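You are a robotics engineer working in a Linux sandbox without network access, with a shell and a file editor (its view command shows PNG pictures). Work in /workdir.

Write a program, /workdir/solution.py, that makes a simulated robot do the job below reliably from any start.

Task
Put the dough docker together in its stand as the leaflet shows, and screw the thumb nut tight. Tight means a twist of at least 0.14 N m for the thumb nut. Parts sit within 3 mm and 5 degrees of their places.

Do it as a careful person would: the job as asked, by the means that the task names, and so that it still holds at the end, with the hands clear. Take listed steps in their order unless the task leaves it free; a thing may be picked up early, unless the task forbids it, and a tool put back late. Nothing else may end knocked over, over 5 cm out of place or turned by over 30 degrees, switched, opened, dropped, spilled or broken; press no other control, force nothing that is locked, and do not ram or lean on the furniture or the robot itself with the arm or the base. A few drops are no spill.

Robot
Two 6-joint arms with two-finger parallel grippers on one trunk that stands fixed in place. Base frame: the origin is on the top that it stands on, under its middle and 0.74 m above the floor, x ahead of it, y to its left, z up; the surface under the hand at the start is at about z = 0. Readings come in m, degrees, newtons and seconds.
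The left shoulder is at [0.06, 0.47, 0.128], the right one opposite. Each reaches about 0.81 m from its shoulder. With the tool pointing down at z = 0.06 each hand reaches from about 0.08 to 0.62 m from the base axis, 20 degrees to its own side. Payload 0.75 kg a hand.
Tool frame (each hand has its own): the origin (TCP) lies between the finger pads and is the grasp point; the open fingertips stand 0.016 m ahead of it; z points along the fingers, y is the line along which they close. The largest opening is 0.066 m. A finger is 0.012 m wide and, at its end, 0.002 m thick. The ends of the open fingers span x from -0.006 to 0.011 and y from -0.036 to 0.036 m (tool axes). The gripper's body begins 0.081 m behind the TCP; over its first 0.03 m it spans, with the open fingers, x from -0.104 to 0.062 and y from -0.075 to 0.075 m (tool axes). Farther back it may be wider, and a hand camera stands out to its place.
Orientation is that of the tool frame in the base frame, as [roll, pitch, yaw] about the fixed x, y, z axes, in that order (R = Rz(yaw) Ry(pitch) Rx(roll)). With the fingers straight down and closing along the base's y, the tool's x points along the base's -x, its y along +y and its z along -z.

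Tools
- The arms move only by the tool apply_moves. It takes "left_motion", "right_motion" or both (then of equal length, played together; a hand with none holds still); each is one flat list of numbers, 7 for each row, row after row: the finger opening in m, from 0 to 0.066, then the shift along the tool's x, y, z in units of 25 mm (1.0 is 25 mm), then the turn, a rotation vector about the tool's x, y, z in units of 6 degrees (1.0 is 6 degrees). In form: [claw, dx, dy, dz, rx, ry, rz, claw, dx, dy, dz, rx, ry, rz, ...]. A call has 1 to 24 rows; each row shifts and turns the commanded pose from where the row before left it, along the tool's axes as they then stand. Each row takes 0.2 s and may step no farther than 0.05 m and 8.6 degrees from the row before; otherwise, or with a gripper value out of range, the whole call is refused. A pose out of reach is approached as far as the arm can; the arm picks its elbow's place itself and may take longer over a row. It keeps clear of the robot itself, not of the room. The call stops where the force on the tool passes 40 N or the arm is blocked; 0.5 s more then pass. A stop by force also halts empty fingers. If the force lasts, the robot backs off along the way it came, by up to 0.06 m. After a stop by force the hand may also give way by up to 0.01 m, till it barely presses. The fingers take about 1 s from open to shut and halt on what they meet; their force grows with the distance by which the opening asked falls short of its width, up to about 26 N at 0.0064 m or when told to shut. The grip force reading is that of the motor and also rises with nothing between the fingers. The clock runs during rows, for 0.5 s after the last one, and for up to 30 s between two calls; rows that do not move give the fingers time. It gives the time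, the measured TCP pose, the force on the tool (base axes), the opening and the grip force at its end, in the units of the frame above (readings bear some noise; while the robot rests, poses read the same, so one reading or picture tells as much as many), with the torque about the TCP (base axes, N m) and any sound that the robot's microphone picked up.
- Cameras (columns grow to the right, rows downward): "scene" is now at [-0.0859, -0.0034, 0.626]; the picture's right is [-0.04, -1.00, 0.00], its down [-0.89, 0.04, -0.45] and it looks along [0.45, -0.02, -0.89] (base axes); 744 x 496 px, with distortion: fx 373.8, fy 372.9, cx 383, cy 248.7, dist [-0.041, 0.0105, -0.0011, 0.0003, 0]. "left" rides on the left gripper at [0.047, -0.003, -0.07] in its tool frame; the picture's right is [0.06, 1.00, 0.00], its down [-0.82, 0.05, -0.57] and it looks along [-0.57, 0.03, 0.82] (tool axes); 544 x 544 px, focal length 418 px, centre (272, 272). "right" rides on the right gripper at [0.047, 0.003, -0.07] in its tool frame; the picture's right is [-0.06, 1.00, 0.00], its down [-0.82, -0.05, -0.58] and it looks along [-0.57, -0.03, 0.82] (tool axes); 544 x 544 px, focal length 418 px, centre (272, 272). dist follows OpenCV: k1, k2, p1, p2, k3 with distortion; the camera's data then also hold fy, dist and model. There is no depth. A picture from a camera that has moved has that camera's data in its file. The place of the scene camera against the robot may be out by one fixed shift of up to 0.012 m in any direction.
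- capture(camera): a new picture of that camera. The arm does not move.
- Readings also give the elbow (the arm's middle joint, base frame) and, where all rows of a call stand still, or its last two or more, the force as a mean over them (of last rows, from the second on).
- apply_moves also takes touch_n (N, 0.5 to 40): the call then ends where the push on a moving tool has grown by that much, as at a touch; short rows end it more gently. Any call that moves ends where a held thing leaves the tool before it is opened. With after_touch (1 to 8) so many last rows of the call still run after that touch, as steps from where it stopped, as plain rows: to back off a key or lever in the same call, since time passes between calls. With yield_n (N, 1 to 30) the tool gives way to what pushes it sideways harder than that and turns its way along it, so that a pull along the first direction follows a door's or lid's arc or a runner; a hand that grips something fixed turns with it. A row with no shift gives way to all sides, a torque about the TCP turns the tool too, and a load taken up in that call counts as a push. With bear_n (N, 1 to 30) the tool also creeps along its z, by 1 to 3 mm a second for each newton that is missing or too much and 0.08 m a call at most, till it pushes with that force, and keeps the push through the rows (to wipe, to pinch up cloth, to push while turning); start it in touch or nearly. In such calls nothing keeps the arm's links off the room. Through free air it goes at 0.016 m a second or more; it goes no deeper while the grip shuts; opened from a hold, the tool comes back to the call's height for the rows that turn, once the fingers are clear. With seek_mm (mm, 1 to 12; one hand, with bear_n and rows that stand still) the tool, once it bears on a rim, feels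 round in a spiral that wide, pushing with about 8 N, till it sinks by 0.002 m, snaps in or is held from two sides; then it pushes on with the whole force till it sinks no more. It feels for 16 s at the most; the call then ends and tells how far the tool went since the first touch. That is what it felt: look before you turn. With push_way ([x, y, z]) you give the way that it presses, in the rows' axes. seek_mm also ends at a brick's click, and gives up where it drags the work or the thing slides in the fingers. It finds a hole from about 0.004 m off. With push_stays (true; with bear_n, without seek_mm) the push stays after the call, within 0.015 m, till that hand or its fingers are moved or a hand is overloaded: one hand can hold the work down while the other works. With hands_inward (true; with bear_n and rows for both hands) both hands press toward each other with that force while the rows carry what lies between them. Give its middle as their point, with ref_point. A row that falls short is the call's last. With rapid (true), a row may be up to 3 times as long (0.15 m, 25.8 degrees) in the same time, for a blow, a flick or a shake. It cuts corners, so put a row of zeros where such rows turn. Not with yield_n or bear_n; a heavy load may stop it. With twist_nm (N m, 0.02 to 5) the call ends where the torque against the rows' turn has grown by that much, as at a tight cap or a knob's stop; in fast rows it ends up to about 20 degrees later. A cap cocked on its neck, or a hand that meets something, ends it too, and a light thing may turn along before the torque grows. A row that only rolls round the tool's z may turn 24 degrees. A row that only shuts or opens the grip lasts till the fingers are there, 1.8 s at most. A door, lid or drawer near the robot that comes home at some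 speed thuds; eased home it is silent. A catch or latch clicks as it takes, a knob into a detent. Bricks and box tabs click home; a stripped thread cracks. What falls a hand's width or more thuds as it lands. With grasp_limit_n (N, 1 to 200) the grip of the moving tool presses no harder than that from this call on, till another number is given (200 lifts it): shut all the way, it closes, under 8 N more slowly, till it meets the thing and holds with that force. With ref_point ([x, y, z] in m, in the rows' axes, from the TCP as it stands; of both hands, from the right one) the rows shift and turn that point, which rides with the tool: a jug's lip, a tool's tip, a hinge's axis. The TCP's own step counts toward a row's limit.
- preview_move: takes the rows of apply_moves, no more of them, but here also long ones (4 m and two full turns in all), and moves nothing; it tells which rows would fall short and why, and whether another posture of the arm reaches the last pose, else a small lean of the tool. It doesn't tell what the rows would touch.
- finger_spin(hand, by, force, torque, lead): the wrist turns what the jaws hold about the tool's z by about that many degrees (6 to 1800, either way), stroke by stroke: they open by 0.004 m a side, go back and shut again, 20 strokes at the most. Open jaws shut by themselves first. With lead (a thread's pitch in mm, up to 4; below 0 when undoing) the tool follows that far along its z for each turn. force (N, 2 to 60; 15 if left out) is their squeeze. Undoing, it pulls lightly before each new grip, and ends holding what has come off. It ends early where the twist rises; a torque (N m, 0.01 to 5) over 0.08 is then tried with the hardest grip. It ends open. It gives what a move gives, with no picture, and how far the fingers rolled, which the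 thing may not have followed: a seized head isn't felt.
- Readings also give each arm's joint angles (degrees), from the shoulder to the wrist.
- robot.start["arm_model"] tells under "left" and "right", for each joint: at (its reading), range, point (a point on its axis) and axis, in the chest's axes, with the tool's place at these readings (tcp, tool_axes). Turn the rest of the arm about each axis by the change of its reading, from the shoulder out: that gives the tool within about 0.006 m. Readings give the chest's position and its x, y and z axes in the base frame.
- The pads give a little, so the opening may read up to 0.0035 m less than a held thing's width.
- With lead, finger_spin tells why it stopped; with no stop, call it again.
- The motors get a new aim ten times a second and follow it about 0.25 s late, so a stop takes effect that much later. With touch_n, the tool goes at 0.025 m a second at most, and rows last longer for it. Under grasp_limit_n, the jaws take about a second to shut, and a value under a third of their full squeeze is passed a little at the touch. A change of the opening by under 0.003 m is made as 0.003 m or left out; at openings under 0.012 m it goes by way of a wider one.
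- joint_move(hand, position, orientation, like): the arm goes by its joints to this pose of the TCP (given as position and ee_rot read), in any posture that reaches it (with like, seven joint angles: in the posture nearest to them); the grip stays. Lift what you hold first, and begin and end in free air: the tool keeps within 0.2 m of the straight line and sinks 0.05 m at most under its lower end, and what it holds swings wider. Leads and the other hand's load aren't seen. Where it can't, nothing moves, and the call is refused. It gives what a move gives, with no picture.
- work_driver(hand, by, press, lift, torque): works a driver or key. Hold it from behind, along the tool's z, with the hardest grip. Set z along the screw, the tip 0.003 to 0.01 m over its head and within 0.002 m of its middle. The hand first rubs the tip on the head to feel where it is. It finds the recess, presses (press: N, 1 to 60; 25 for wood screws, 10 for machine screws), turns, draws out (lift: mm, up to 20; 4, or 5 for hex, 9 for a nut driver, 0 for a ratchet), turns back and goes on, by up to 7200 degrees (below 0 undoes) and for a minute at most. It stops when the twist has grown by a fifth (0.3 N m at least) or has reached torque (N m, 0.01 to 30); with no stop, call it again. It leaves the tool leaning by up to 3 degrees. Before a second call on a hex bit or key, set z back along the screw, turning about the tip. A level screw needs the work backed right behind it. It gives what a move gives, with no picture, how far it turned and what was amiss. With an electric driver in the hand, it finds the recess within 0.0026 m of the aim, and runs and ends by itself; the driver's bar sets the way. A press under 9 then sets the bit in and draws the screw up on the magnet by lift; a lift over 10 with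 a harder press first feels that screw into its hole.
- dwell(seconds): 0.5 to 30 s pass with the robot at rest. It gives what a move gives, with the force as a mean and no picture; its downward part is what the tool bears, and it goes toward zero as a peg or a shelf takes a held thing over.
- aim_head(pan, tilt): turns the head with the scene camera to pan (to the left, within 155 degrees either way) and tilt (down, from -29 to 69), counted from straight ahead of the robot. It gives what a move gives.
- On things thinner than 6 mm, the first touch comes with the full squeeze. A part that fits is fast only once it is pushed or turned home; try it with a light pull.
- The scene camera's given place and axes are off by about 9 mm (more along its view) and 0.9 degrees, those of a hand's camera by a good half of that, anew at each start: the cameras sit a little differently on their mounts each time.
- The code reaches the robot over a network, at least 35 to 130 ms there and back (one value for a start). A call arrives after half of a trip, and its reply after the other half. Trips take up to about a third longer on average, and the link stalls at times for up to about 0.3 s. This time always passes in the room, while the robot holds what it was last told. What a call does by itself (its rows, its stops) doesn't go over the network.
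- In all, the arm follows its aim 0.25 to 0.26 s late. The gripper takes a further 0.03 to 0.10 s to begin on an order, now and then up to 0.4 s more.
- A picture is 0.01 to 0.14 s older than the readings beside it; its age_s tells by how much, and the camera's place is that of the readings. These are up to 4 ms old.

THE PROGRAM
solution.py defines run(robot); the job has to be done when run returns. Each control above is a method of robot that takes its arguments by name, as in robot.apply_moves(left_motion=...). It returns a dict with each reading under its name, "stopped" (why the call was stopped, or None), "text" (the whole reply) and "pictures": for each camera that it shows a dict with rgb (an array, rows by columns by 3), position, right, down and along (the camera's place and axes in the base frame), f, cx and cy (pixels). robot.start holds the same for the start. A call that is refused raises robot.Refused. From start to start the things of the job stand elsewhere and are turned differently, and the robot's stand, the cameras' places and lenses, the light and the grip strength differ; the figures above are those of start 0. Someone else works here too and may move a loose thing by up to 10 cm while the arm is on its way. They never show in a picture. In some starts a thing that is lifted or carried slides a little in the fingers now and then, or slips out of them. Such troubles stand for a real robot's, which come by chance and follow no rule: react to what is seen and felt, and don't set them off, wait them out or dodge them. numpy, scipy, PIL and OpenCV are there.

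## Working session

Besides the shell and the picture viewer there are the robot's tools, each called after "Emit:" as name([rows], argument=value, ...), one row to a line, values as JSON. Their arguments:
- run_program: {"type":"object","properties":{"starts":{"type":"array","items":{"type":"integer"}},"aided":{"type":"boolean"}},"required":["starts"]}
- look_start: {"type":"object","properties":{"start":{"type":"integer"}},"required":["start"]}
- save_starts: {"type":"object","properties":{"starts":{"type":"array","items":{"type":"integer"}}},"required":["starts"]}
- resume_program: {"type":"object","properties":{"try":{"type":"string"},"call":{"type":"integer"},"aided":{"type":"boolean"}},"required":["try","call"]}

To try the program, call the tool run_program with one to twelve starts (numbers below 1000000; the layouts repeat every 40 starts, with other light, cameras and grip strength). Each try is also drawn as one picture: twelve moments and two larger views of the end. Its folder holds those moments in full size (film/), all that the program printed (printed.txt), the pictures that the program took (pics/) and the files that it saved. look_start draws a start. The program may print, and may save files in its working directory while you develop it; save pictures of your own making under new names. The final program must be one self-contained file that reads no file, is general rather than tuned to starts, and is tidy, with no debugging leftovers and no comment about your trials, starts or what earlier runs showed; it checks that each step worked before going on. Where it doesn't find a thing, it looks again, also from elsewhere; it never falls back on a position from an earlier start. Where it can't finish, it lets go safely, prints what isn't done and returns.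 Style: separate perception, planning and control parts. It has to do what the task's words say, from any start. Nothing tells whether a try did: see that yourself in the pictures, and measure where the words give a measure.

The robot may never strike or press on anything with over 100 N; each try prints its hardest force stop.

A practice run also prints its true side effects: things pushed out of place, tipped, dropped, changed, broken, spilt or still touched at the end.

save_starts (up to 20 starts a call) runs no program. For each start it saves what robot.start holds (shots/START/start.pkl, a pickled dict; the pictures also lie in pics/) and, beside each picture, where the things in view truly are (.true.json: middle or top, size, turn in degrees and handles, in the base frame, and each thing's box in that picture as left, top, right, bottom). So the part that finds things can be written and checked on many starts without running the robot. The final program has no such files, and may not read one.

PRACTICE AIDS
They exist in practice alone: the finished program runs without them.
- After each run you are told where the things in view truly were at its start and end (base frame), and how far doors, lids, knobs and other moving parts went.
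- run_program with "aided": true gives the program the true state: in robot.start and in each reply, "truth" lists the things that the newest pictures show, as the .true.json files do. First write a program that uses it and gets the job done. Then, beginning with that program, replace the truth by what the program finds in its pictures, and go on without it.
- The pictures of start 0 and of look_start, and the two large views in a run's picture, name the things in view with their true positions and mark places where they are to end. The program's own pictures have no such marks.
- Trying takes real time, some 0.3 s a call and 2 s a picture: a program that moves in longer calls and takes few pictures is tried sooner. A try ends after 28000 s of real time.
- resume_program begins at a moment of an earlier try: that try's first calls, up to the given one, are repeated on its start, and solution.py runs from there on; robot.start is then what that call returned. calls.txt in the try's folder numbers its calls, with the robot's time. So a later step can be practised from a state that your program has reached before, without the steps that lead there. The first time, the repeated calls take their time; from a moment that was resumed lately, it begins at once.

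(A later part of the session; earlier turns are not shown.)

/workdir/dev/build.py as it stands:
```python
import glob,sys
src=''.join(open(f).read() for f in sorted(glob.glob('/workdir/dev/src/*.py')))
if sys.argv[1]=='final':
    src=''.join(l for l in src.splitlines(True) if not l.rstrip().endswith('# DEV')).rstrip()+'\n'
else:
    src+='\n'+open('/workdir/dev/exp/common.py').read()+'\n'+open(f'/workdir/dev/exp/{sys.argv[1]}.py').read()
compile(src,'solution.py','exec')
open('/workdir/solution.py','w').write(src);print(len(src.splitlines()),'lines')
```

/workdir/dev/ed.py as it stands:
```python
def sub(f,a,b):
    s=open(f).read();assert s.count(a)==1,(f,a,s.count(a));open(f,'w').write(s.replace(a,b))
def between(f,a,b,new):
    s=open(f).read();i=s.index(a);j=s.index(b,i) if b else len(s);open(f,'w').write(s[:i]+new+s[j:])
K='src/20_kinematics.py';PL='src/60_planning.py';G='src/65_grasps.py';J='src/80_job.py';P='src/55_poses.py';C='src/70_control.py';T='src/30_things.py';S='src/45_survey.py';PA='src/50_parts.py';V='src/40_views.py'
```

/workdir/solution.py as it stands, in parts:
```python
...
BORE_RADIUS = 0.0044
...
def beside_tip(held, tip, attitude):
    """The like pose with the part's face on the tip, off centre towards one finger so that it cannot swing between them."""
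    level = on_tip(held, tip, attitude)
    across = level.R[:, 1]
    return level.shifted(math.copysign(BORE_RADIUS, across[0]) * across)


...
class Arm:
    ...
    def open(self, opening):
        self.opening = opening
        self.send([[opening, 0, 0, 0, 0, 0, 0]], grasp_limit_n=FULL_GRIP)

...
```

```bash
cd /workdir/runs; for f in 034_*/say.txt; do echo "== $f" | cut -c1-16; grep -E " (on|aim|BIAS|SEEN|SETBACK) " $f | sed -E 's/^[0-9]+ #[0-9]+ +//; s/\(\[0\.[0-9]+, -?0\.[0-9]+, 0\.08[0-9]\], ([0-9]+)\)/h\1/; s/ +/ /g' | tr '\n' '|' | cut -c1-700; echo; done
```

```text
== 034_start480/
on [4.1 0.7 1.7] tilt 2.2 [([0.171, 0.062, 0.163], 2), h0]|aim [0. 0. 2.7]|on [-1. -0.1 -0.7] tilt 3.3 [([0.167, 0.062, 0.161], 1), h1]|SEEN False|

== 034_start485/
BIAS [ 1.8 -0.4 0. ]|on [ 4.2 -0.7 0.4] tilt 0.5 [([0.224, 0.011, 0.164], 9), h0]|aim [0. 0. 1.4]|on [-1. 0.2 -1.5] tilt 0.8 [([0.218, 0.011, 0.161], 0), h0]|SEEN False|

== 034_start486/
BIAS [ 0.6 -1.7 0. ]|on [4.2 0.5 0.5] tilt 1.4 [([0.172, 0.059, 0.164], 1), h0]|aim [0. 0. 1.5]|on [ 0.8 1.5 -1.7] tilt 1.0 [([0.166, 0.06, 0.161], 0), h0]|SEEN False|

== 034_start492/
BIAS [1.8 0.3 0. ]|on [4. 0.3 0.3] tilt 0.2 [([0.223, 0.011, 0.163], 1), h0]|aim [0. 0. 1.3]|on [-0.4 -0.7 -2.2] tilt 1.8 [([0.217, 0.011, 0.161], 0), h0]|SEEN False|

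== 034_start493/
BIAS [-1.5 -0.9 0. ]|on [ 3.8 2.4 -4.4] tilt 0.9 [([0.169, 0.061, 0.161], 1), h1]|aim [ 0. 0. -3.4]|on [-0.3 1.6 -4.4] tilt 0.6 [([0.165, 0.059, 0.161], 1), h1]|aim [ 0. -0.3 -3.4]|on [-0.5 1. -3.8] tilt 0.1 [([0.165, 0.059, 0.161], 1), h1]|aim [ 0.3 -0.6 -3.4]|on [-1.2 1.5 -3.9] tilt 1.8 [([0.164, 0.059, 0.161], 1), h1]|aim [ 0.3 -0.6 -3.4]|on [-1.8 1.6 -3.8] tilt 1.6 [([0.163, 0.059, 0.161], 2), h1]|aim [ 0.3 -0.6 -3.4]|on [ 1. 1.1 -4.3] tilt 1.6 [([0.166, 0.059, 0.161], 0), h0]|aim [ 0. -0.9 -3.4]|on [-1.3 1.3 -3.9] tilt 1.4 [([0.165, 0.059, 0.161], 1), h1]|aim [ 0. -0.9 -3.4]|on [-0.5 0.4 -3.7] tilt 0.7 [([0.165, 0.059, 0.161], 1), h1]|SEEN False|

== 034_start495/
on [ 3.6 1.8 -0.7] tilt 0.7 [([0.171, 0.06, 0.164], 2), h0]|aim [0. 0. 0.3]|on [-1.9 0.2 -2.9] tilt 0.3 [([0.167, 0.06, 0.161], 0), h0]|SEEN False|

== 034_start496/
BIAS [1. 1.5 0. ]|on [4.9 3.6 0.8] tilt 1.0 [([0.173, 0.063, 0.164], 3), h0]|aim [0. 0. 1.8]|on [ 0.7 -0.1 -0.9] tilt 0.4 [([0.168, 0.062, 0.161], 0), h0]|SEEN False|

== 034_start500/
on [ 4.6 0.1 -1.3] tilt 1.2 [([0.222, 0.01, 0.163], 1), h0]|aim [ 0. 0. -0.3]|on [ 0.3 0.6 -3.7] tilt 1.1 [([0.218, 0.011, 0.161], 0), h0]|SEEN False|

== 034_start502/
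on [ 5.2 0.5 -1.9] tilt 2.0 [([0.222, 0.01, 0.163], 2), h0]|aim [ 0. 0. -0.9]|on [-0.1 0.4 -4.2] tilt 0.2 [([0.217, 0.01, 0.161], 0), h0]|SEEN False|

== 034_start507/
BIAS [ 0.1 -1.8 0. ]|on [ 4.5 0.7 -0. ] tilt 1.7 [([0.221, 0.009, 0.163], 0), h0]|aim [0. 0. 1.]|on [-0.2 1.7 -2.2] tilt 1.7 [([0.216, 0.01, 0.161], 0), h0]|SEEN False|

== 034_start512/
SETBACK the fingers missed the thumb nut |on [4.6 1.1 0.2] tilt 1.0 [([0.171, 0.061, 0.163], 1), h0]|aim [0. 0. 1.2]|on [-0.8 0.9 -2.2] tilt 0.5 [([0.166, 0.061, 0.161], 0), h0]|SEEN False|

== 034_start517/
BIAS [-1.1 1.5 0. ]|on [4.5 0.6 2.3] tilt 1.8 [([0.221, 0.112, 0.163], 2), h0]|aim [0. 0. 3.3]|on [ 1.1 0.5 -1.1] tilt 3.3 [([0.216, 0.112, 0.161], 1), h1]|SETBACK the right arm finds no way |SEEN False|
```

```bash
cd /workdir/dev; PYTHONPATH=. python3 - <<'EOF'
from ed import *
sub(G,'math.copysign(BORE_RADIUS, across[0])','math.copysign(0.005, across[0])')
EOF
python3 build.py final; cp -r src /tmp/src_035; sed -n 1,32p ../solution.py; grep -nE '#' ../solution.py | grep -v '# ====' | cut -c1-170 | awk -F'#' '{print $2}' | tr '\n' '|' | cut -c1-4500; echo; grep -nEi "trial|start [0-9]|run [0-9]|debug|open\(['\"]|truth|say\(|rec\(" ../solution.py | cut -c1-140; awk 'length>130' ../solution.py | wc -l
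python3 - <<'EOF'
import ast,re
s=open('/workdir/solution.py').read();t=ast.parse(s)
names=set()
for n in ast.walk(t):
    if isinstance(n,(ast.FunctionDef,ast.ClassDef)): names.add(n.name)
    if isinstance(n,ast.Name) and isinstance(n.ctx,ast.Store): names.add(n.id)
    if isinstance(n,ast.alias): names.add((n.asname or n.name).split('.')[0])
print([n for n in names if len(re.findall(r'\b'+re.escape(n)+r'\b',s))<2 and not n.startswith('__')])
EOF
```

```text
2247 lines
"""Put the dough docker together in its stand and screw the thumb nut tight.

Perception  finds the boards, the stand and the leaflet, measures the errors of the arms and
            cameras against them, and fits outline models to the parts and the axle's tip.
Planning    chooses viewpoints, grasps, threading poses and routes that keep clear of all that.
Control     moves the soft arms and carries out the job: bush, five wheels with a ring between
            each two, bush, nut. Each step is checked, and tried anew after a setback.

Lengths are in metres and angles in radians.
"""
import itertools
import math

import cv2
import numpy as np
from scipy.spatial.transform import Rotation

MM = 0.001
DEG = math.pi / 180
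EX, EY, EZ = np.eye(3)


# =============================================================================
# Geometry
# =============================================================================

def unit(v):
    v = np.asarray(v, float)
    return v / (np.linalg.norm(v, axis=-1, keepdims=True) + 1e-12)


def rot(v):
 Geometry| The robot's build| the left one; the right is its mirror image| The first joint meets the robot's body at 76.4 degrees; the second is held where the elbow stays over the table.| for small corrections to a planned posture| A finger's outline as its hand camera sees it; y counts outwards from half the opening.| the reading of a stretched arm may lie just beyond| The things of the job| how far the nut sinks from resting on the axle to its seat| N m| a part tilted less than this lies flat| In the stand's frame:| where the first part comes to lie| socket| the frame's upright| handle| its rest| Perception: pictures and edges| Perception: the fixtures, and the robot's own errors measured against them| Weights on red, green and blue under which each fixture is brighter than the table.| Perception: the loose parts| Perception: the exact pose of a part, and the axle's tip| from the wheel's axis, and the pin's radius there| Planning: what is in the way, and routes round it| Sections through a finger: z, the span in x, the span in y beyond half the opening, and a padding.| high above the arm's own board| out of the scene camera's way| Planning: what is on the bench, and how to take, lay down, thread and screw| the point between the pads that meets a part's axis| Leans of the fingers against a part's axis, the best first, with which it is held firmly and can be threaded.| the least downward share of the fingers' direction| of a part over the axle's tip while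 the tip is sought| on the last joint's axis, with the fingertips clear of the bush| Control| N| the last three: a picture with too little in it to work on| Control: the job| for each part| how far at least the nut sinks over the tip as it finds the thread| N m: well over tight, too little to wring the frame out of its stand| ---- getting about| ---- getting ready| ---- finding and taking a part| the fingertips have met the board| ---- threading| ---- setbacks| ---- screwing| the thread has not taken yet| cross-threaded: undo it| ---- the whole|

395:    """For each trial frame (in the camera's axes), how clearly the image falls across an outline."""
499:        def residuals(trial):
500:            self._unpack(trial)
535:            def residuals(trial):
536:                return np.sum((view.project(flat_pose(*trial) @ points) - found) * normals, 1)
773:        """For each trial attitude, the part at its best place across the line of sight."""
809:    def placed(trial, k):
810:        shift = sightings[k].camera.R[:, :2] @ np.r_[trial[6:], 0, 0][2 * k:2 * k + 2]
811:        return pose.nudged(trial[:6]).shifted(shift)
813:    def residuals(trial):
814:        return np.concatenate([np.sum((s.view.pixels((s.camera.inv @ placed(trial, k)) @ points) - edges) * normals, 1)
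830:def trial_attitudes(kind):
858:    searches = (s.search(point, 0.014, trial_attitudes(kind)) for s in sightings)
0
[]
```

Emit:
run_program(starts=[1017,1018,1019,1020,1021,1022,1023,1024,1025,1026,1027,1028], aided=false)

```text
start 1017: the program ran to its end; ended at 1010 s after 831 calls; force stops 0; side effects: none; picture: runs/035_start1017/film.png
truly, at the start (base frame, m): end bush middle [0.122, -0.316, 0.01], turned 154.0 degrees; pin wheel middle [0.02, 0.164, 0.014], turned 2.0 degrees; spacer ring middle [0.17, -0.203, 0.013], turned 1.0 degrees; pin wheel middle [0.085, 0.28, 0.014], turned 86.0 degrees; spacer ring middle [0.228, -0.309, 0.013], turned 16.0 degrees; pin wheel middle [0.111, 0.149, 0.014], turned -94.0 degrees; spacer ring middle [0.233, -0.204, 0.013], turned 106.0 degrees; pin wheel middle [0.159, 0.28, 0.014], turned -87.0 degrees; spacer ring middle [0.046, -0.279, 0.013], turned 40.0 degrees; pin wheel middle [0.206, 0.188, 0.014], turned -87.0 degrees; end bush middle [0.027, -0.208, 0.013], turned 62.0 degrees; thumb nut middle [0.121, -0.24, 0.017], turned -6.0 degrees; dough docker leaflet middle [0.39, 0.049, 0.133], turned -83.0 degrees; docker handle middle [0.167, -0.024, 0.084], turned -90.0 degrees; docker stand middle [0.167, -0.01, 0.045], turned -90.0 degrees; yellow parts board middle [0.11, -0.23, 0.004], turned -98.0 degrees
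truly, at the end (base frame, m): end bush middle [0.167, 0.059, 0.03], turned 6.0 degrees; pin wheel middle [0.167, 0.06, 0.106], turned 126.0 degrees; pin wheel middle [0.167, 0.06, 0.084], turned 179.0 degrees; pin wheel middle [0.167, 0.06, 0.063], turned -29.0 degrees; pin wheel middle [0.167, 0.06, 0.128], turned 59.0 degrees; pin wheel middle [0.167, 0.059, 0.041], turned -150.0 degrees; end bush middle [0.167, 0.06, 0.139], turned 25.0 degrees; thumb nut middle [0.167, 0.06, 0.154], turned -65.0 degrees; blue wheel board middle [0.116, 0.231, 0.004], turned -87.0 degrees; dough docker leaflet middle [0.39, 0.049, 0.133], turned -83.0 degrees; napkin middle [0.312, -0.521, 0.016], its own corners [[0.353, -0.553, 0.001], [0.301, -0.612, 0.016], [0.208, -0.491, 0.001], [0.41, -0.395, 0.001]], 34% lying open; yellow parts board middle [0.11, -0.229, 0.004], turned -98.0 degrees; docker handle middle [0.167, -0.025, 0.084], turned -90.0 degrees; docker stand middle [0.167, -0.01, 0.045], turned -90.0 degrees
Setback: the left arm was stopped: stopped in row 3 (left hand): the held thing left the tool; the commanded pose is now the measured one.
The docker is put together; the nut was tightened with 0.19 N m.

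start 1018: the program ran to its end; ended at 1856 s after 1626 calls; force stops 0; side effects: none; picture: runs/035_start1018/film.png
truly, at the start (base frame, m): end bush middle [0.223, -0.167, 0.013], turned 133.0 degrees; pin wheel middle [0.133, 0.146, 0.014], turned -164.0 degrees; spacer ring middle [0.097, -0.157, 0.01], turned 173.0 degrees; pin wheel middle [0.069, 0.272, 0.014], turned -15.0 degrees; spacer ring middle [0.042, -0.233, 0.013], turned 134.0 degrees; pin wheel middle [-0.007, 0.273, 0.014], turned -14.0 degrees; spacer ring middle [0.205, -0.325, 0.01], turned 178.0 degrees; pin wheel middle [0.01, 0.198, 0.014], turned 84.0 degrees; spacer ring middle [0.018, -0.187, 0.013], turned -155.0 degrees; pin wheel middle [0.205, 0.193, 0.014], turned -90.0 degrees; end bush middle [0.121, -0.215, 0.013], turned -148.0 degrees; thumb nut middle [0.151, -0.277, 0.017], turned -78.0 degrees; dough docker leaflet middle [0.381, 0.064, 0.133], turned -86.0 degrees; docker handle middle [0.167, -0.025, 0.084], turned -90.0 degrees; docker stand middle [0.167, -0.01, 0.045], turned -90.0 degrees; blue wheel board middle [0.117, 0.24, 0.004], turned -90.0 degrees
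truly, at the end (base frame, m): end bush middle [0.224, -0.166, 0.013], turned 133.0 degrees; pin wheel middle [0.133, 0.146, 0.014], turned -164.0 degrees; spacer ring middle [0.098, -0.157, 0.01], turned 177.0 degrees; pin wheel middle [0.069, 0.272, 0.014], turned -15.0 degrees; spacer ring middle [0.043, -0.232, 0.013], turned 134.0 degrees; pin wheel middle [-0.007, 0.273, 0.014], turned -14.0 degrees; spacer ring middle [0.205, -0.325, 0.01], turned 178.0 degrees; pin wheel middle [0.01, 0.198, 0.014], turned 84.0 degrees; spacer ring middle [0.019, -0.186, 0.013], turned -155.0 degrees; pin wheel middle [0.205, 0.193, 0.014], turned -90.0 degrees; end bush middle [0.209, -0.238, 0.013], turned -128.0 degrees; thumb nut middle [0.152, -0.276, 0.017], turned -77.0 degrees; dough docker leaflet middle [0.381, 0.064, 0.133], turned -86.0 degrees; blue wheel board middle [0.117, 0.24, 0.004], turned -90.0 degrees; napkin middle [0.312, -0.521, 0.016], its own corners [[0.352, -0.553, 0.001], [0.3, -0.612, 0.016], [0.208, -0.491, 0.001], [0.41, -0.395, 0.001]], 34% lying open; yellow parts board middle [0.097, -0.237, 0.004], turned -90.0 degrees
Setback: the end bush does not go on the axle.
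Setback: the end bush does not go on the axle.
Setback: the end bush does not go on the axle.
Setback: the end bush does not go on the axle.
Setback: the end bush does not go on the axle.
Setback: the end bush does not go on the axle.
Setback: the end bush does not go on the axle.
Setback: the end bush does not go on the axle.
Setback: the end bush does not go on the axle.
Setback: the end bush does not go on the axle.
Setback: the end bush does not go on the axle.
Setback: the end bush does not go on the axle.
Not finished: the end bush could not be put on. Still to be fitted: end bush, pin wheel, spacer ring, pin wheel, spacer ring, pin wheel, spacer ring, pin wheel, spacer ring, pin wheel, end bush, thumb nut.

start 1019: the program ran to its end; ended at 1128 s after 869 calls; force stops 0; side effects: none; picture: runs/035_start1019/film.png
truly, at the start (base frame, m): end bush middle [0.088, -0.322, 0.01], turned -59.0 degrees; pin wheel middle [0.016, 0.273, 0.014], turned -74.0 degrees; spacer ring middle [0.168, -0.313, 0.013], turned 29.0 degrees; pin wheel middle [0.098, 0.29, 0.014], turned -176.0 degrees; spacer ring middle [0.137, -0.224, 0.013], turned -50.0 degrees; pin wheel middle [0.09, 0.157, 0.014], turned -109.0 degrees; spacer ring middle [0.098, -0.205, 0.013], turned -13.0 degrees; pin wheel middle [0.175, 0.295, 0.014], turned -55.0 degrees; spacer ring middle [0.199, -0.171, 0.013], turned -102.0 degrees; pin wheel middle [0.233, 0.205, 0.014], turned -118.0 degrees; end bush middle [-0.006, -0.308, 0.013], turned -48.0 degrees; thumb nut middle [-0.022, -0.168, 0.017], turned -68.0 degrees; dough docker leaflet middle [0.388, -0.004, 0.133], turned -92.0 degrees; docker handle middle [0.167, -0.024, 0.084], turned -90.0 degrees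; docker stand middle [0.167, -0.01, 0.045], turned -90.0 degrees; blue wheel board middle [0.117, 0.24, 0.004], turned -90.0 degrees
truly, at the end (base frame, m): end bush middle [0.167, 0.06, 0.03], turned 170.0 degrees; pin wheel middle [0.167, 0.06, 0.128], turned 26.0 degrees; pin wheel middle [0.167, 0.06, 0.084], turned -62.0 degrees; pin wheel middle [0.167, 0.06, 0.106], turned -58.0 degrees; pin wheel middle [0.167, 0.06, 0.063], turned 122.0 degrees; pin wheel middle [0.167, 0.06, 0.041], turned -177.0 degrees; end bush middle [0.167, 0.06, 0.139], turned 180.0 degrees; thumb nut middle [0.167, 0.06, 0.154], turned -169.0 degrees; blue wheel board middle [0.116, 0.239, 0.004], turned -90.0 degrees; napkin middle [0.312, -0.521, 0.016], its own corners [[0.353, -0.553, 0.001], [0.301, -0.612, 0.016], [0.208, -0.491, 0.001], [0.41, -0.395, 0.001]], 34% lying open; yellow parts board middle [0.107, -0.24, 0.004], turned -90.0 degrees; docker handle middle [0.167, -0.025, 0.084], turned -90.0 degrees; dough docker leaflet middle [0.388, -0.004, 0.133], turned -92.0 degrees; docker stand middle [0.167, -0.01, 0.045], turned -90.0 degrees
The docker is put together; the nut was tightened with 0.20 N m.

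start 1020: the program ran to its end; ended at 1023 s after 837 calls; force stops 0; side effects: none; picture: runs/035_start1020/film.png
truly, at the start (base frame, m): end bush middle [0.059, -0.272, 0.013], turned 157.0 degrees; pin wheel middle [0.09, 0.132, 0.014], turned -74.0 degrees; spacer ring middle [0.286, -0.316, 0.013], turned 0.0 degrees; pin wheel middle [0.122, 0.237, 0.014], turned -90.0 degrees; spacer ring middle [0.203, -0.209, 0.01], turned 106.0 degrees; pin wheel middle [0.167, 0.143, 0.014], turned -90.0 degrees; spacer ring middle [0.288, -0.245, 0.013], turned -154.0 degrees; pin wheel middle [0.212, 0.237, 0.014], turned -90.0 degrees; spacer ring middle [0.019, -0.321, 0.013], turned -33.0 degrees; pin wheel middle [0.255, 0.143, 0.014], turned -90.0 degrees; end bush middle [0.189, -0.333, 0.013], turned -34.0 degrees; thumb nut middle [0.24, -0.275, 0.017], turned 152.0 degrees; docker handle middle [0.217, -0.074, 0.084], turned -90.0 degrees; dough docker leaflet middle [0.435, -0.103, 0.133], turned -85.0 degrees; docker stand middle [0.217, -0.06, 0.045], turned -90.0 degrees; blue wheel board middle [0.167, 0.19, 0.004], turned -90.0 degrees
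truly, at the end (base frame, m): end bush middle [0.217, 0.009, 0.139], turned 85.0 degrees; pin wheel middle [0.217, 0.009, 0.128], turned 1.0 degrees; pin wheel middle [0.218, 0.009, 0.106], turned 28.0 degrees; pin wheel middle [0.218, 0.01, 0.084], turned 28.0 degrees; pin wheel middle [0.218, 0.009, 0.063], turned 176.0 degrees; pin wheel middle [0.217, 0.01, 0.041], turned 119.0 degrees; end bush middle [0.217, 0.01, 0.03], turned 125.0 degrees; thumb nut middle [0.217, 0.01, 0.154], turned 85.0 degrees; yellow parts board middle [0.155, -0.285, 0.004], turned -98.0 degrees; dough docker leaflet middle [0.435, -0.103, 0.133], turned -85.0 degrees; docker handle middle [0.217, -0.075, 0.084], turned -90.0 degrees; blue wheel board middle [0.167, 0.19, 0.004], turned -90.0 degrees; docker stand middle [0.217, -0.06, 0.045], turned -90.0 degrees; napkin middle [0.362, -0.571, 0.016], its own corners [[0.403, -0.603, 0.001], [0.351, -0.662, 0.016], [0.258, -0.541, 0.001], [0.46, -0.445, 0.001]], 34% lying open
Setback: there is no thumb nut where one seemed to lie.
The docker is put together; the nut was tightened with 0.19 N m.

start 1021: the program ran to its end; ended at 1255 s after 1007 calls; force stops 0; side effects: none; picture: runs/035_start1021/film.png
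truly, at the start (base frame, m): end bush middle [0.147, -0.278, 0.013], turned 147.0 degrees; pin wheel middle [0.029, 0.198, 0.014], turned -87.0 degrees; spacer ring middle [0.041, -0.189, 0.013], turned -27.0 degrees; pin wheel middle [-0.007, 0.263, 0.014], turned 7.0 degrees; spacer ring middle [0.07, -0.328, 0.01], turned 5.0 degrees; pin wheel middle [0.117, 0.202, 0.014], turned -87.0 degrees; spacer ring middle [0.175, -0.173, 0.013], turned 59.0 degrees; pin wheel middle [0.135, 0.298, 0.014], turned -147.0 degrees; spacer ring middle [0.204, -0.246, 0.013], turned 130.0 degrees; pin wheel middle [0.196, 0.194, 0.014], turned 109.0 degrees; end bush middle [0.06, -0.245, 0.013], turned -148.0 degrees; thumb nut middle [0.234, -0.31, 0.017], turned 174.0 degrees; dough docker leaflet middle [0.395, 0.081, 0.133], turned -86.0 degrees; docker handle middle [0.167, -0.025, 0.084], turned -90.0 degrees; docker stand middle [0.167, -0.01, 0.045], turned -90.0 degrees; yellow parts board middle [0.107, -0.24, 0.004], turned -90.0 degrees
truly, at the end (base frame, m): end bush middle [0.167, 0.06, 0.03], turned 24.0 degrees; pin wheel middle [0.167, 0.06, 0.084], turned 44.0 degrees; pin wheel middle [0.167, 0.061, 0.128], turned 149.0 degrees; pin wheel middle [0.167, 0.06, 0.063], turned 59.0 degrees; pin wheel middle [0.167, 0.061, 0.106], turned -146.0 degrees; pin wheel middle [0.167, 0.06, 0.041], turned -35.0 degrees; end bush middle [0.167, 0.061, 0.139], turned 100.0 degrees; thumb nut middle [0.167, 0.06, 0.154], turned 9.0 degrees; dough docker leaflet middle [0.395, 0.081, 0.133], turned -86.0 degrees; blue wheel board middle [0.115, 0.249, 0.004], turned -87.0 degrees; napkin middle [0.312, -0.521, 0.016], its own corners [[0.352, -0.553, 0.001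], [0.3, -0.612, 0.016], [0.208, -0.491, 0.001], [0.41, -0.395, 0.001]], 34% lying open; yellow parts board middle [0.107, -0.24, 0.004], turned -90.0 degrees; docker handle middle [0.167, -0.024, 0.084], turned -90.0 degrees; docker stand middle [0.167, -0.01, 0.045], turned -90.0 degrees
Setback: the left arm was stopped: stopped in row 18 (left hand): the held thing left the tool; the commanded pose is now the measured one.
Setback: the left arm was stopped: stopped in row 15 (left hand): the held thing left the tool; the commanded pose is now the measured one.
Setback: there is no pin wheel where one seemed to lie.
The docker is put together; the nut was tightened with 0.19 N m.

start 1022: the program ran to its end; ended at 1139 s after 894 calls; force stops 0; side effects: none; picture: runs/035_start1022/film.png
truly, at the start (base frame, m): end bush middle [0.017, -0.279, 0.011], turned 69.0 degrees; pin wheel middle [0.137, 0.104, 0.014], turned 124.0 degrees; spacer ring middle [0.202, -0.217, 0.013], turned 175.0 degrees; pin wheel middle [0.023, 0.229, 0.011], turned -119.0 degrees; spacer ring middle [0.237, -0.361, 0.013], turned -18.0 degrees; pin wheel middle [0.207, 0.238, 0.014], turned -152.0 degrees; spacer ring middle [0.226, -0.252, 0.013], turned -3.0 degrees; pin wheel middle [0.11, 0.214, 0.014], turned -9.0 degrees; spacer ring middle [0.131, -0.232, 0.013], turned 179.0 degrees; pin wheel middle [0.229, 0.154, 0.014], turned 104.0 degrees; end bush middle [0.284, -0.211, 0.011], turned 146.0 degrees; thumb nut middle [0.29, -0.374, 0.013], turned 72.0 degrees; docker handle middle [0.217, -0.074, 0.084], turned -90.0 degrees; dough docker leaflet middle [0.445, -0.059, 0.133], turned -96.0 degrees; docker stand middle [0.217, -0.06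, 0.045], turned -90.0 degrees; blue wheel board middle [0.167, 0.19, 0.004], turned -90.0 degrees
truly, at the end (base frame, m): end bush middle [0.217, 0.011, 0.139], turned -83.0 degrees; pin wheel middle [0.217, 0.011, 0.084], turned -179.0 degrees; pin wheel middle [0.217, 0.011, 0.128], turned -2.0 degrees; pin wheel middle [0.217, 0.011, 0.063], turned 120.0 degrees; pin wheel middle [0.217, 0.011, 0.106], turned 124.0 degrees; pin wheel middle [0.217, 0.011, 0.041], turned -176.0 degrees; end bush middle [0.217, 0.011, 0.03], turned 148.0 degrees; thumb nut middle [0.217, 0.01, 0.154], turned -155.0 degrees; yellow parts board middle [0.157, -0.29, 0.004], turned -90.0 degrees; docker handle middle [0.217, -0.074, 0.084], turned -90.0 degrees; blue wheel board middle [0.167, 0.189, 0.004], turned -90.0 degrees; dough docker leaflet middle [0.445, -0.059, 0.133], turned -96.0 degrees; docker stand middle [0.217, -0.06, 0.045], turned -90.0 degrees; napkin middle [0.362, -0.571, 0.016], its own corners [[0.403, -0.603, 0.001], [0.351, -0.662, 0.016], [0.258, -0.541, 0.001], [0.46, -0.445, 0.001]], 34% lying open
Setback: the pin wheel does not sit well in the fingers.
The docker is put together; the nut was tightened with 0.28 N m.

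start 1023: the program ran to its end; ended at 1140 s after 919 calls; force stops 0; side effects: none; picture: runs/035_start1023/film.png
truly, at the start (base frame, m): end bush middle [0.052, -0.305, 0.013], turned 146.0 degrees; pin wheel middle [0.0, 0.272, 0.014], turned 18.0 degrees; spacer ring middle [0.098, -0.189, 0.013], turned -36.0 degrees; pin wheel middle [0.076, 0.29, 0.014], turned -91.0 degrees; spacer ring middle [0.231, -0.297, 0.013], turned 38.0 degrees; pin wheel middle [0.096, 0.166, 0.014], turned -72.0 degrees; spacer ring middle [0.088, -0.233, 0.013], turned 74.0 degrees; pin wheel middle [0.166, 0.289, 0.014], turned -91.0 degrees; spacer ring middle [0.156, -0.195, 0.013], turned 13.0 degrees; pin wheel middle [0.177, 0.172, 0.014], turned 18.0 degrees; end bush middle [0.182, -0.242, 0.013], turned 148.0 degrees; thumb nut middle [0.023, -0.157, 0.013], turned -10.0 degrees; dough docker leaflet middle [0.375, 0.036, 0.133], turned -92.0 degrees; docker handle middle [0.167, -0.025, 0.084], turned -90.0 degrees; docker stand middle [0.167, -0.01, 0.045], turned -90.0 degrees; yellow parts board middle [0.107, -0.24, 0.004], turned -90.0 degrees
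truly, at the end (base frame, m): end bush middle [0.167, 0.06, 0.139], turned 53.0 degrees; pin wheel middle [0.168, 0.06, 0.106], turned 179.0 degrees; pin wheel middle [0.168, 0.06, 0.084], turned -28.0 degrees; pin wheel middle [0.167, 0.06, 0.128], turned 89.0 degrees; pin wheel middle [0.167, 0.06, 0.063], turned 90.0 degrees; pin wheel middle [0.167, 0.059, 0.041], turned -147.0 degrees; end bush middle [0.167, 0.059, 0.03], turned 15.0 degrees; thumb nut middle [0.167, 0.059, 0.154], turned -40.0 degrees; blue wheel board middle [0.12, 0.241, 0.004], turned -91.0 degrees; napkin middle [0.312, -0.521, 0.016], its own corners [[0.352, -0.553, 0.001], [0.3, -0.612, 0.016], [0.208, -0.491, 0.001], [0.41, -0.395, 0.001]], 34% lying open; yellow parts board middle [0.107, -0.24, 0.004], turned -90.0 degrees; dough docker leaflet middle [0.375, 0.036, 0.133], turned -92.0 degrees; docker handle middle [0.167, -0.025, 0.084], turned -90.0 degrees; docker stand middle [0.167, -0.01, 0.045], turned -90.0 degrees
Setback: the left arm was stopped: stopped in row 15 (left hand): the held thing left the tool; the commanded pose is now the measured one.
Setback: the pin wheel does not sit well in the fingers.
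The docker is put together; the nut was tightened with 0.20 N m.

start 1024: the program ran to its end; ended at 1022 s after 822 calls; force stops 0; side effects: none; picture: runs/035_start1024/film.png
truly, at the start (base frame, m): end bush middle [0.122, -0.208, 0.013], turned 0.0 degrees; pin wheel middle [0.079, 0.143, 0.014], turned -90.0 degrees; spacer ring middle [0.267, -0.353, 0.013], turned -114.0 degrees; pin wheel middle [0.105, 0.254, 0.014], turned -112.0 degrees; spacer ring middle [0.219, -0.228, 0.013], turned 170.0 degrees; pin wheel middle [0.167, 0.143, 0.014], turned -90.0 degrees; spacer ring middle [0.057, -0.27, 0.013], turned 156.0 degrees; pin wheel middle [0.212, 0.237, 0.014], turned -90.0 degrees; spacer ring middle [0.062, -0.229, 0.013], turned 104.0 degrees; pin wheel middle [0.243, 0.108, 0.014], turned 152.0 degrees; end bush middle [0.272, -0.229, 0.013], turned -99.0 degrees; thumb nut middle [0.119, -0.364, 0.013], turned 90.0 degrees; dough docker leaflet middle [0.435, 0.005, 0.133], turned -91.0 degrees; docker handle middle [0.217, -0.074, 0.084], turned -90.0 degrees; docker stand middle [0.217, -0.06, 0.045], turned -90.0 degrees; yellow parts board middle [0.173, -0.282, 0.004], turned -91.0 degrees
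truly, at the end (base frame, m): end bush middle [0.217, 0.009, 0.139], turned -89.0 degrees; pin wheel middle [0.217, 0.009, 0.128], turned -27.0 degrees; pin wheel middle [0.217, 0.009, 0.106], turned 2.0 degrees; pin wheel middle [0.217, 0.009, 0.084], turned 26.0 degrees; pin wheel middle [0.217, 0.01, 0.063], turned 148.0 degrees; pin wheel middle [0.217, 0.01, 0.041], turned 177.0 degrees; end bush middle [0.217, 0.01, 0.03], turned -155.0 degrees; thumb nut middle [0.217, 0.01, 0.154], turned -98.0 degrees; yellow parts board middle [0.173, -0.282, 0.004], turned -91.0 degrees; docker handle middle [0.217, -0.075, 0.084], turned -90.0 degrees; blue wheel board middle [0.167, 0.19, 0.004], turned -90.0 degrees; docker stand middle [0.217, -0.06, 0.045], turned -90.0 degrees; napkin middle [0.362, -0.571, 0.016], its own corners [[0.403, -0.603, 0.001], [0.351, -0.662, 0.016], [0.258, -0.541, 0.001], [0.46, -0.445, 0.001]], 34% lying open; dough docker leaflet middle [0.435, 0.005, 0.133], turned -91.0 degrees
Setback: the fingers did not get round the nut.
The docker is put together; the nut was tightened with 0.22 N m.

start 1025: the program ran to its end; ended at 1141 s after 865 calls; force stops 0; side effects: none; picture: runs/035_start1025/film.png
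truly, at the start (base frame, m): end bush middle [0.021, -0.199, 0.013], turned 135.0 degrees; pin wheel middle [0.008, 0.22, 0.014], turned -141.0 degrees; spacer ring middle [0.158, -0.257, 0.013], turned -107.0 degrees; pin wheel middle [0.074, 0.292, 0.014], turned -93.0 degrees; spacer ring middle [-0.034, -0.265, 0.01], turned -20.0 degrees; pin wheel middle [0.094, 0.203, 0.014], turned 86.0 degrees; spacer ring middle [0.197, -0.229, 0.013], turned 74.0 degrees; pin wheel middle [0.164, 0.287, 0.014], turned -93.0 degrees; spacer ring middle [0.033, -0.293, 0.013], turned -144.0 degrees; pin wheel middle [0.207, 0.148, 0.014], turned 163.0 degrees; end bush middle [0.103, -0.176, 0.012], turned -93.0 degrees; thumb nut middle [0.208, -0.183, 0.017], turned 32.0 degrees; dough docker leaflet middle [0.389, 0.087, 0.133], turned -86.0 degrees; docker handle middle [0.167, -0.024, 0.084], turned -90.0 degrees; docker stand middle [0.167, -0.01, 0.045], turned -90.0 degrees; blue wheel board middle [0.116, 0.243, 0.004], turned -93.0 degrees
truly, at the end (base frame, m): end bush middle [0.167, 0.06, 0.139], turned 88.0 degrees; pin wheel middle [0.168, 0.059, 0.128], turned -32.0 degrees; pin wheel middle [0.168, 0.06, 0.106], turned -4.0 degrees; pin wheel middle [0.168, 0.06, 0.084], turned 149.0 degrees; pin wheel middle [0.168, 0.06, 0.063], turned 87.0 degrees; pin wheel middle [0.168, 0.06, 0.041], turned 168.0 degrees; end bush middle [0.167, 0.06, 0.03], turned -115.0 degrees; thumb nut middle [0.167, 0.06, 0.154], turned 118.0 degrees; dough docker leaflet middle [0.389, 0.087, 0.133], turned -86.0 degrees; blue wheel board middle [0.116, 0.243, 0.004], turned -93.0 degrees; yellow parts board middle [0.106, -0.254, 0.004], turned -90.0 degrees; napkin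 middle [0.312, -0.521, 0.016], its own corners [[0.353, -0.553, 0.001], [0.301, -0.612, 0.016], [0.208, -0.491, 0.001], [0.41, -0.395, 0.001]], 34% lying open; docker handle middle [0.167, -0.025, 0.084], turned -90.0 degrees; docker stand middle [0.167, -0.01, 0.045], turned -90.0 degrees
Setback: there is no spacer ring where one seemed to lie.
The docker is put together; the nut was tightened with 0.20 N m.

start 1026: the program ran to its end; ended at 1167 s after 913 calls; force stops 0; side effects: none; picture: runs/035_start1026/film.png
truly, at the start (base frame, m): end bush middle [0.215, -0.301, 0.01], turned -30.0 degrees; pin wheel middle [-0.014, 0.301, 0.014], turned 37.0 degrees; spacer ring middle [-0.016, -0.301, 0.01], turned 163.0 degrees; pin wheel middle [0.065, 0.288, 0.014], turned -90.0 degrees; spacer ring middle [0.162, -0.253, 0.013], turned -51.0 degrees; pin wheel middle [0.03, 0.186, 0.014], turned 33.0 degrees; spacer ring middle [0.116, -0.313, 0.01], turned 56.0 degrees; pin wheel middle [0.155, 0.288, 0.014], turned -90.0 degrees; spacer ring middle [-0.032, -0.179, 0.01], turned -90.0 degrees; pin wheel middle [0.176, 0.152, 0.014], turned -87.0 degrees; end bush middle [0.196, -0.166, 0.013], turned -68.0 degrees; thumb nut middle [0.247, -0.156, 0.014], turned -3.0 degrees; dough docker leaflet middle [0.393, 0.097, 0.133], turned -95.0 degrees; docker handle middle [0.167, -0.025, 0.084], turned -90.0 degrees; docker stand middle [0.167, -0.01, 0.045], turned -90.0 degrees; yellow parts board middle [0.115, -0.232, 0.004], turned -81.0 degrees
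truly, at the end (base frame, m): end bush middle [0.167, 0.059, 0.03], turned 147.0 degrees; pin wheel middle [0.167, 0.06, 0.128], turned 178.0 degrees; pin wheel middle [0.167, 0.06, 0.084], turned 1.0 degrees; pin wheel middle [0.167, 0.06, 0.106], turned -178.0 degrees; pin wheel middle [0.167, 0.059, 0.063], turned 30.0 degrees; pin wheel middle [0.167, 0.06, 0.041], turned 61.0 degrees; end bush middle [0.167, 0.06, 0.139], turned -146.0 degrees; thumb nut middle [0.167, 0.06, 0.154], turned 94.0 degrees; dough docker leaflet middle [0.393, 0.097, 0.133], turned -95.0 degrees; blue wheel board middle [0.11, 0.241, 0.004], turned -90.0 degrees; yellow parts board middle [0.116, -0.235, 0.004], turned -80.0 degrees; napkin middle [0.312, -0.521, 0.016], its own corners [[0.352, -0.553, 0.001], [0.3, -0.612, 0.016], [0.208, -0.491, 0.001], [0.41, -0.395, 0.001]], 34% lying open; docker handle middle [0.167, -0.025, 0.084], turned -90.0 degrees; docker stand middle [0.167, -0.01, 0.045], turned -90.0 degrees
Setback: there is no pin wheel where one seemed to lie.
The docker is put together; the nut was tightened with 0.20 N m.

start 1027: the program ran to its end; ended at 1087 s after 827 calls; force stops 0; side effects: none; picture: runs/035_start1027/film.png
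truly, at the start (base frame, m): end bush middle [0.032, -0.246, 0.012], turned -148.0 degrees; pin wheel middle [0.027, 0.218, 0.012], turned 70.0 degrees; spacer ring middle [0.198, -0.221, 0.013], turned 84.0 degrees; pin wheel middle [0.131, 0.214, 0.014], turned 149.0 degrees; spacer ring middle [0.267, -0.213, 0.01], turned 0.0 degrees; pin wheel middle [0.157, 0.088, 0.012], turned -6.0 degrees; spacer ring middle [0.112, -0.228, 0.013], turned -24.0 degrees; pin wheel middle [0.212, 0.237, 0.014], turned -90.0 degrees; spacer ring middle [0.173, -0.299, 0.013], turned -71.0 degrees; pin wheel middle [0.245, 0.15, 0.014], turned 54.0 degrees; end bush middle [0.147, -0.372, 0.009], turned 125.0 degrees; thumb nut middle [0.265, -0.348, 0.017], turned -126.0 degrees; dough docker leaflet middle [0.419, 0.024, 0.133], turned -90.0 degrees; docker handle middle [0.217, -0.074, 0.084], turned -90.0 degrees; docker stand middle [0.217, -0.06, 0.045], turned -90.0 degrees; blue wheel board middle [0.167, 0.19, 0.004], turned -90.0 degrees
truly, at the end (base frame, m): end bush middle [0.217, 0.01, 0.139], turned 49.0 degrees; pin wheel middle [0.217, 0.01, 0.128], turned -113.0 degrees; pin wheel middle [0.217, 0.01, 0.106], turned -87.0 degrees; pin wheel middle [0.217, 0.011, 0.084], turned 2.0 degrees; pin wheel middle [0.216, 0.01, 0.063], turned -125.0 degrees; pin wheel middle [0.216, 0.01, 0.041], turned -60.0 degrees; end bush middle [0.216, 0.01, 0.03], turned -14.0 degrees; thumb nut middle [0.217, 0.01, 0.154], turned 51.0 degrees; yellow parts board middle [0.163, -0.288, 0.004], turned -92.0 degrees; docker handle middle [0.217, -0.074, 0.084], turned -90.0 degrees; blue wheel board middle [0.167, 0.19, 0.004], turned -90.0 degrees; dough docker leaflet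 middle [0.419, 0.024, 0.133], turned -90.0 degrees; docker stand middle [0.217, -0.06, 0.045], turned -90.0 degrees; napkin middle [0.362, -0.571, 0.016], its own corners [[0.403, -0.603, 0.001], [0.351, -0.662, 0.016], [0.258, -0.541, 0.001], [0.46, -0.445, 0.001]], 34% lying open
The docker is put together; the nut was tightened with 0.21 N m.

start 1028: the program ran to its end; ended at 1078 s after 824 calls; force stops 0; side effects: none; picture: runs/035_start1028/film.png
truly, at the start (base frame, m): end bush middle [0.102, -0.228, 0.013], turned 66.0 degrees; pin wheel middle [0.056, 0.165, 0.014], turned -2.0 degrees; spacer ring middle [0.023, -0.348, 0.01], turned -5.0 degrees; pin wheel middle [0.062, 0.249, 0.014], turned -1.0 degrees; spacer ring middle [0.236, -0.353, 0.01], turned 59.0 degrees; pin wheel middle [0.153, 0.096, 0.014], turned 163.0 degrees; spacer ring middle [0.207, -0.251, 0.013], turned 40.0 degrees; pin wheel middle [0.15, 0.206, 0.014], turned -34.0 degrees; spacer ring middle [0.295, -0.264, 0.01], turned 148.0 degrees; pin wheel middle [0.276, 0.116, 0.014], turned -31.0 degrees; end bush middle [0.127, -0.313, 0.013], turned 133.0 degrees; thumb nut middle [0.288, -0.207, 0.017], turned 112.0 degrees; docker handle middle [0.217, -0.074, 0.084], turned -90.0 degrees; dough docker leaflet middle [0.432, -0.066, 0.133], turned -92.0 degrees; docker stand middle [0.217, -0.06, 0.045], turned -90.0 degrees; blue wheel board middle [0.167, 0.19, 0.004], turned -90.0 degrees
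truly, at the end (base frame, m): end bush middle [0.217, 0.01, 0.139], turned -49.0 degrees; pin wheel middle [0.217, 0.009, 0.128], turned 62.0 degrees; pin wheel middle [0.217, 0.01, 0.106], turned 91.0 degrees; pin wheel middle [0.217, 0.01, 0.041], turned -88.0 degrees; pin wheel middle [0.217, 0.01, 0.063], turned 91.0 degrees; pin wheel middle [0.217, 0.01, 0.084], turned -119.0 degrees; end bush middle [0.217, 0.01, 0.03], turned -45.0 degrees; thumb nut middle [0.217, 0.01, 0.154], turned 126.0 degrees; yellow parts board middle [0.156, -0.264, 0.004], turned -92.0 degrees; docker handle middle [0.217, -0.075, 0.084], turned -90.0 degrees; blue wheel board middle [0.167, 0.19, 0.004], turned -90.0 degrees; dough docker leaflet middle [0.432, -0.066, 0.133], turned -92.0 degrees; docker stand middle [0.217, -0.06, 0.045], turned -90.0 degrees; napkin middle [0.362, -0.571, 0.016], its own corners [[0.403, -0.603, 0.001], [0.351, -0.662, 0.016], [0.258, -0.541, 0.001], [0.46, -0.445, 0.001]], 34% lying open
Setback: the left arm was stopped: stopped in row 12 (left hand): the held thing left the tool; the commanded pose is now the measured one.
The docker is put together; the nut was tightened with 0.19 N m.
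```

```bash
cd /workdir; cp solution.py /tmp/solution_035.py; ls runs/035_start1018 runs/035_start1018/pics | head -60 | tr '\n' ' '; ls runs/035_start1018/pics | wc -l; sed -n '95,190p' runs/035_start1018/calls.txt | awk '{printf "%s:%s:%s ",$1,$2,substr($4,1,5)}'
```

```text
runs/035_start1018: calls.txt film film.png pics printed.txt solution.py  runs/035_start1018/pics: 000_left.json 000_left.png 000_right.json 000_right.png 000_scene.json 000_scene.png 012_left.json 012_left.png 016_left.json 016_left.png 021_left.json 021_left.png 026_left.json 026_left.png 031_left.json 031_left.png 035_left.json 035_left.png 040_left.json 040_left.png 044_left.json 044_left.png 049_left.json 049_left.png 059_right.json 059_right.png 063_right.json 063_right.png 068_right.json 068_right.png 072_right.json 072_right.png 077_right.json 077_right.png 081_right.json 081_right.png 086_right.json 086_right.png 090_right.json 090_right.png 095_right.json 095_right.png 1002_scene.json 1002_scene.png 100_scene.json 100_scene.png 1012_right.json 1012_right.png 1016_right.json 1016_right.png 101_scene.json 836
95:106.5:dwell 96:106.6:captu 97:107.7:previ 98:112.9:apply 99:114.1:apply 100:115.2:dwell 101:115.2:captu 102:116.6:apply 103:117.4:apply 104:118.2:apply 105:120.7:apply 106:122.0:apply 107:124.0:apply 108:125.0:dwell 109:125.0:captu 110:125.5:previ 111:127.9:apply 112:128.9:dwell 113:129.0:captu 114:130.1:apply 115:131.2:dwell 116:131.2:captu 117:132.7:apply 118:133.8:dwell 119:133.8:captu 120:135.2:apply 121:136.2:dwell 122:136.3:captu 123:136.5:previ 124:140.3:apply 125:141.1:joint 126:141.1:captu 127:142.2:previ 128:146.0:apply 129:147.1:dwell 130:147.1:captu 131:148.2:apply 132:149.3:dwell 133:149.3:captu 134:150.9:apply 135:152.0:dwell 136:152.1:captu 137:153.4:apply 138:154.5:dwell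 139:154.5:captu 140:154.8:previ 141:158.5:apply 142:159.3:joint 143:159.3:captu 144:160.5:previ 145:164.3:apply 146:165.3:dwell 147:165.4:captu 148:166.7:apply 149:167.8:dwell 150:167.8:captu 151:169.3:apply 152:170.4:dwell 153:170.4:captu 154:172.3:apply 155:173.4:dwell 156:173.4:captu 157:173.7:previ 158:177.4:apply 159:178.2:joint 160:178.2:captu 161:179.3:previ 162:183.1:apply 163:184.2:dwell 164:184.2:captu 165:185.6:apply 166:186.7:dwell 167:186.7:captu 168:188.3:apply 169:189.3:dwell 170:189.4:captu 171:191.3:apply 172:192.3:dwell 173:192.4:captu 174:192.6:previ 175:196.4:apply 176:197.2:joint 177:197.2:captu 178:198.3:previ 179:202.1:apply 180:203.1:dwell 181:203.2:captu 182:204.3:apply 183:205.3:dwell 184:205.4:captu 185:206.9:apply 186:207.9:dwell 187:208.0:captu 188:209.3:apply 189:210.3:dwell 190:210.4:captu 
```

View /workdir/runs/035_start1018/film.png

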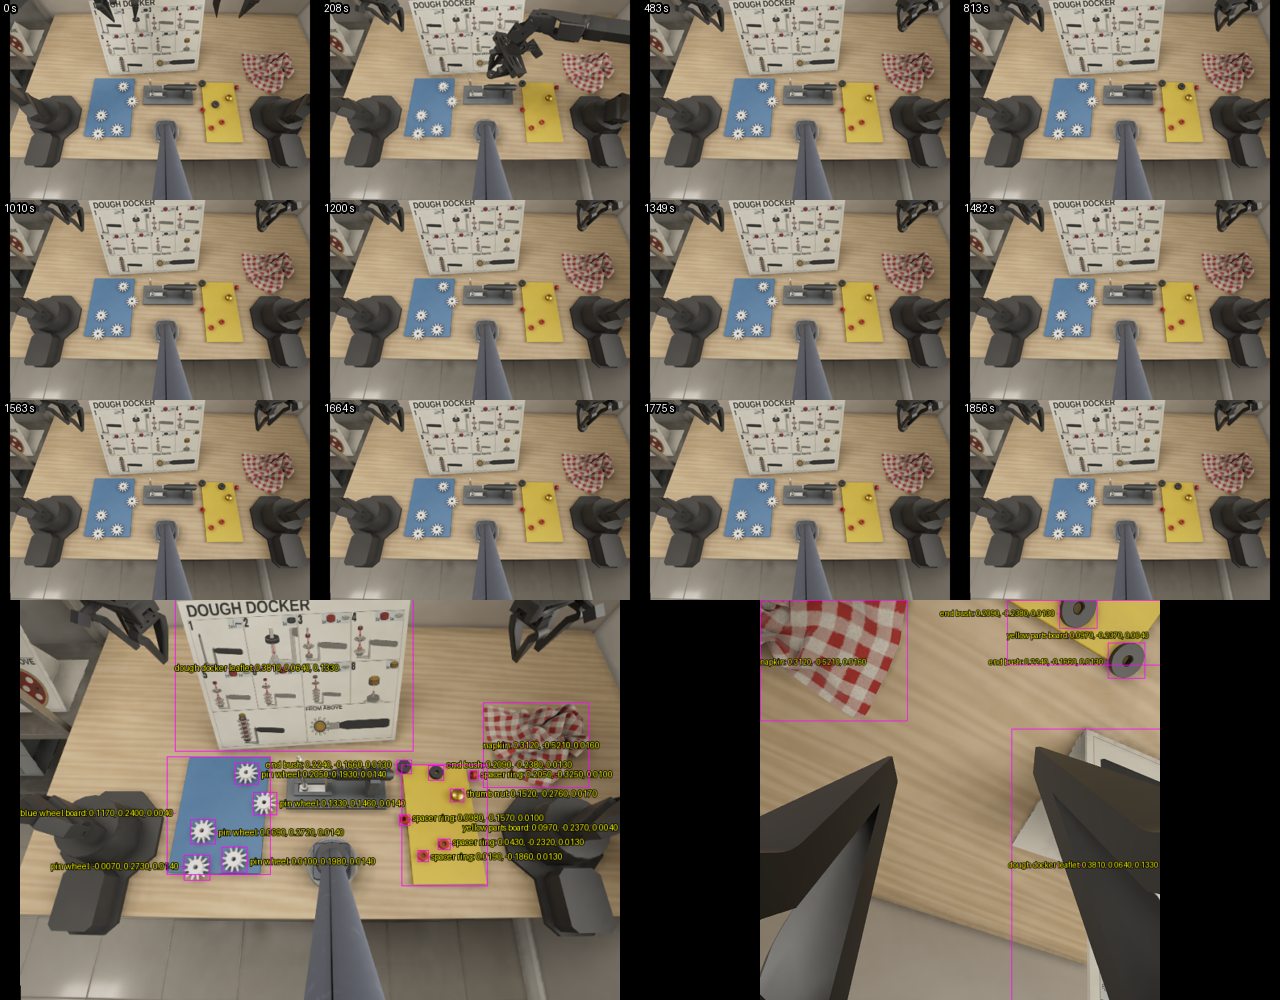

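```bash
cd /workdir/dev; ls ../runs/035_start1018/pics | grep png | sort -n | sed -n '20,42p' | tr '\n' ' '; cat ../runs/035_start1018/pics/012_left.json | head -c 600; python3 - <<'EOF'
import cv2,numpy as np,glob
fs=sorted(glob.glob('/workdir/runs/035_start1018/pics/*_right.png'),key=lambda f:int(f.split('/')[-1].split('_')[0]))
fs=[f for f in fs if 125<int(f.split('/')[-1].split('_')[0])<160][:6]
print(fs)
ims=[cv2.imread(f)[20:420,72:472] for f in fs]
cv2.imwrite('/tmp/a.png',np.vstack([np.hstack(ims[:3]),np.hstack(ims[3:6])]))
EOF
```

```text
090_right.png 095_right.png 100_scene.png 101_scene.png 106_right.png 112_right.png 118_right.png 127_right.png 132_right.png 135_right.png 138_right.png 142_right.png 146_scene.png 150_right.png 154_right.png 157_right.png 160_right.png 165_scene.png 169_right.png 173_right.png 176_right.png 179_right.png 184_scene.png {"position": [0.266, 0.3061, 0.1899], "right": [0.0629, -0.998, -0.0013], "down": [-0.8598, -0.055, 0.5078], "along": [-0.5068, -0.0308, -0.8615], "f": 418.1, "cx": 272.0, "cy": 272.0, "age_s": 0.043}['/workdir/runs/035_start1018/pics/127_right.png', '/workdir/runs/035_start1018/pics/132_right.png', '/workdir/runs/035_start1018/pics/135_right.png', '/workdir/runs/035_start1018/pics/138_right.png', '/workdir/runs/035_start1018/pics/142_right.png', '/workdir/runs/035_start1018/pics/150_right.png']
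```

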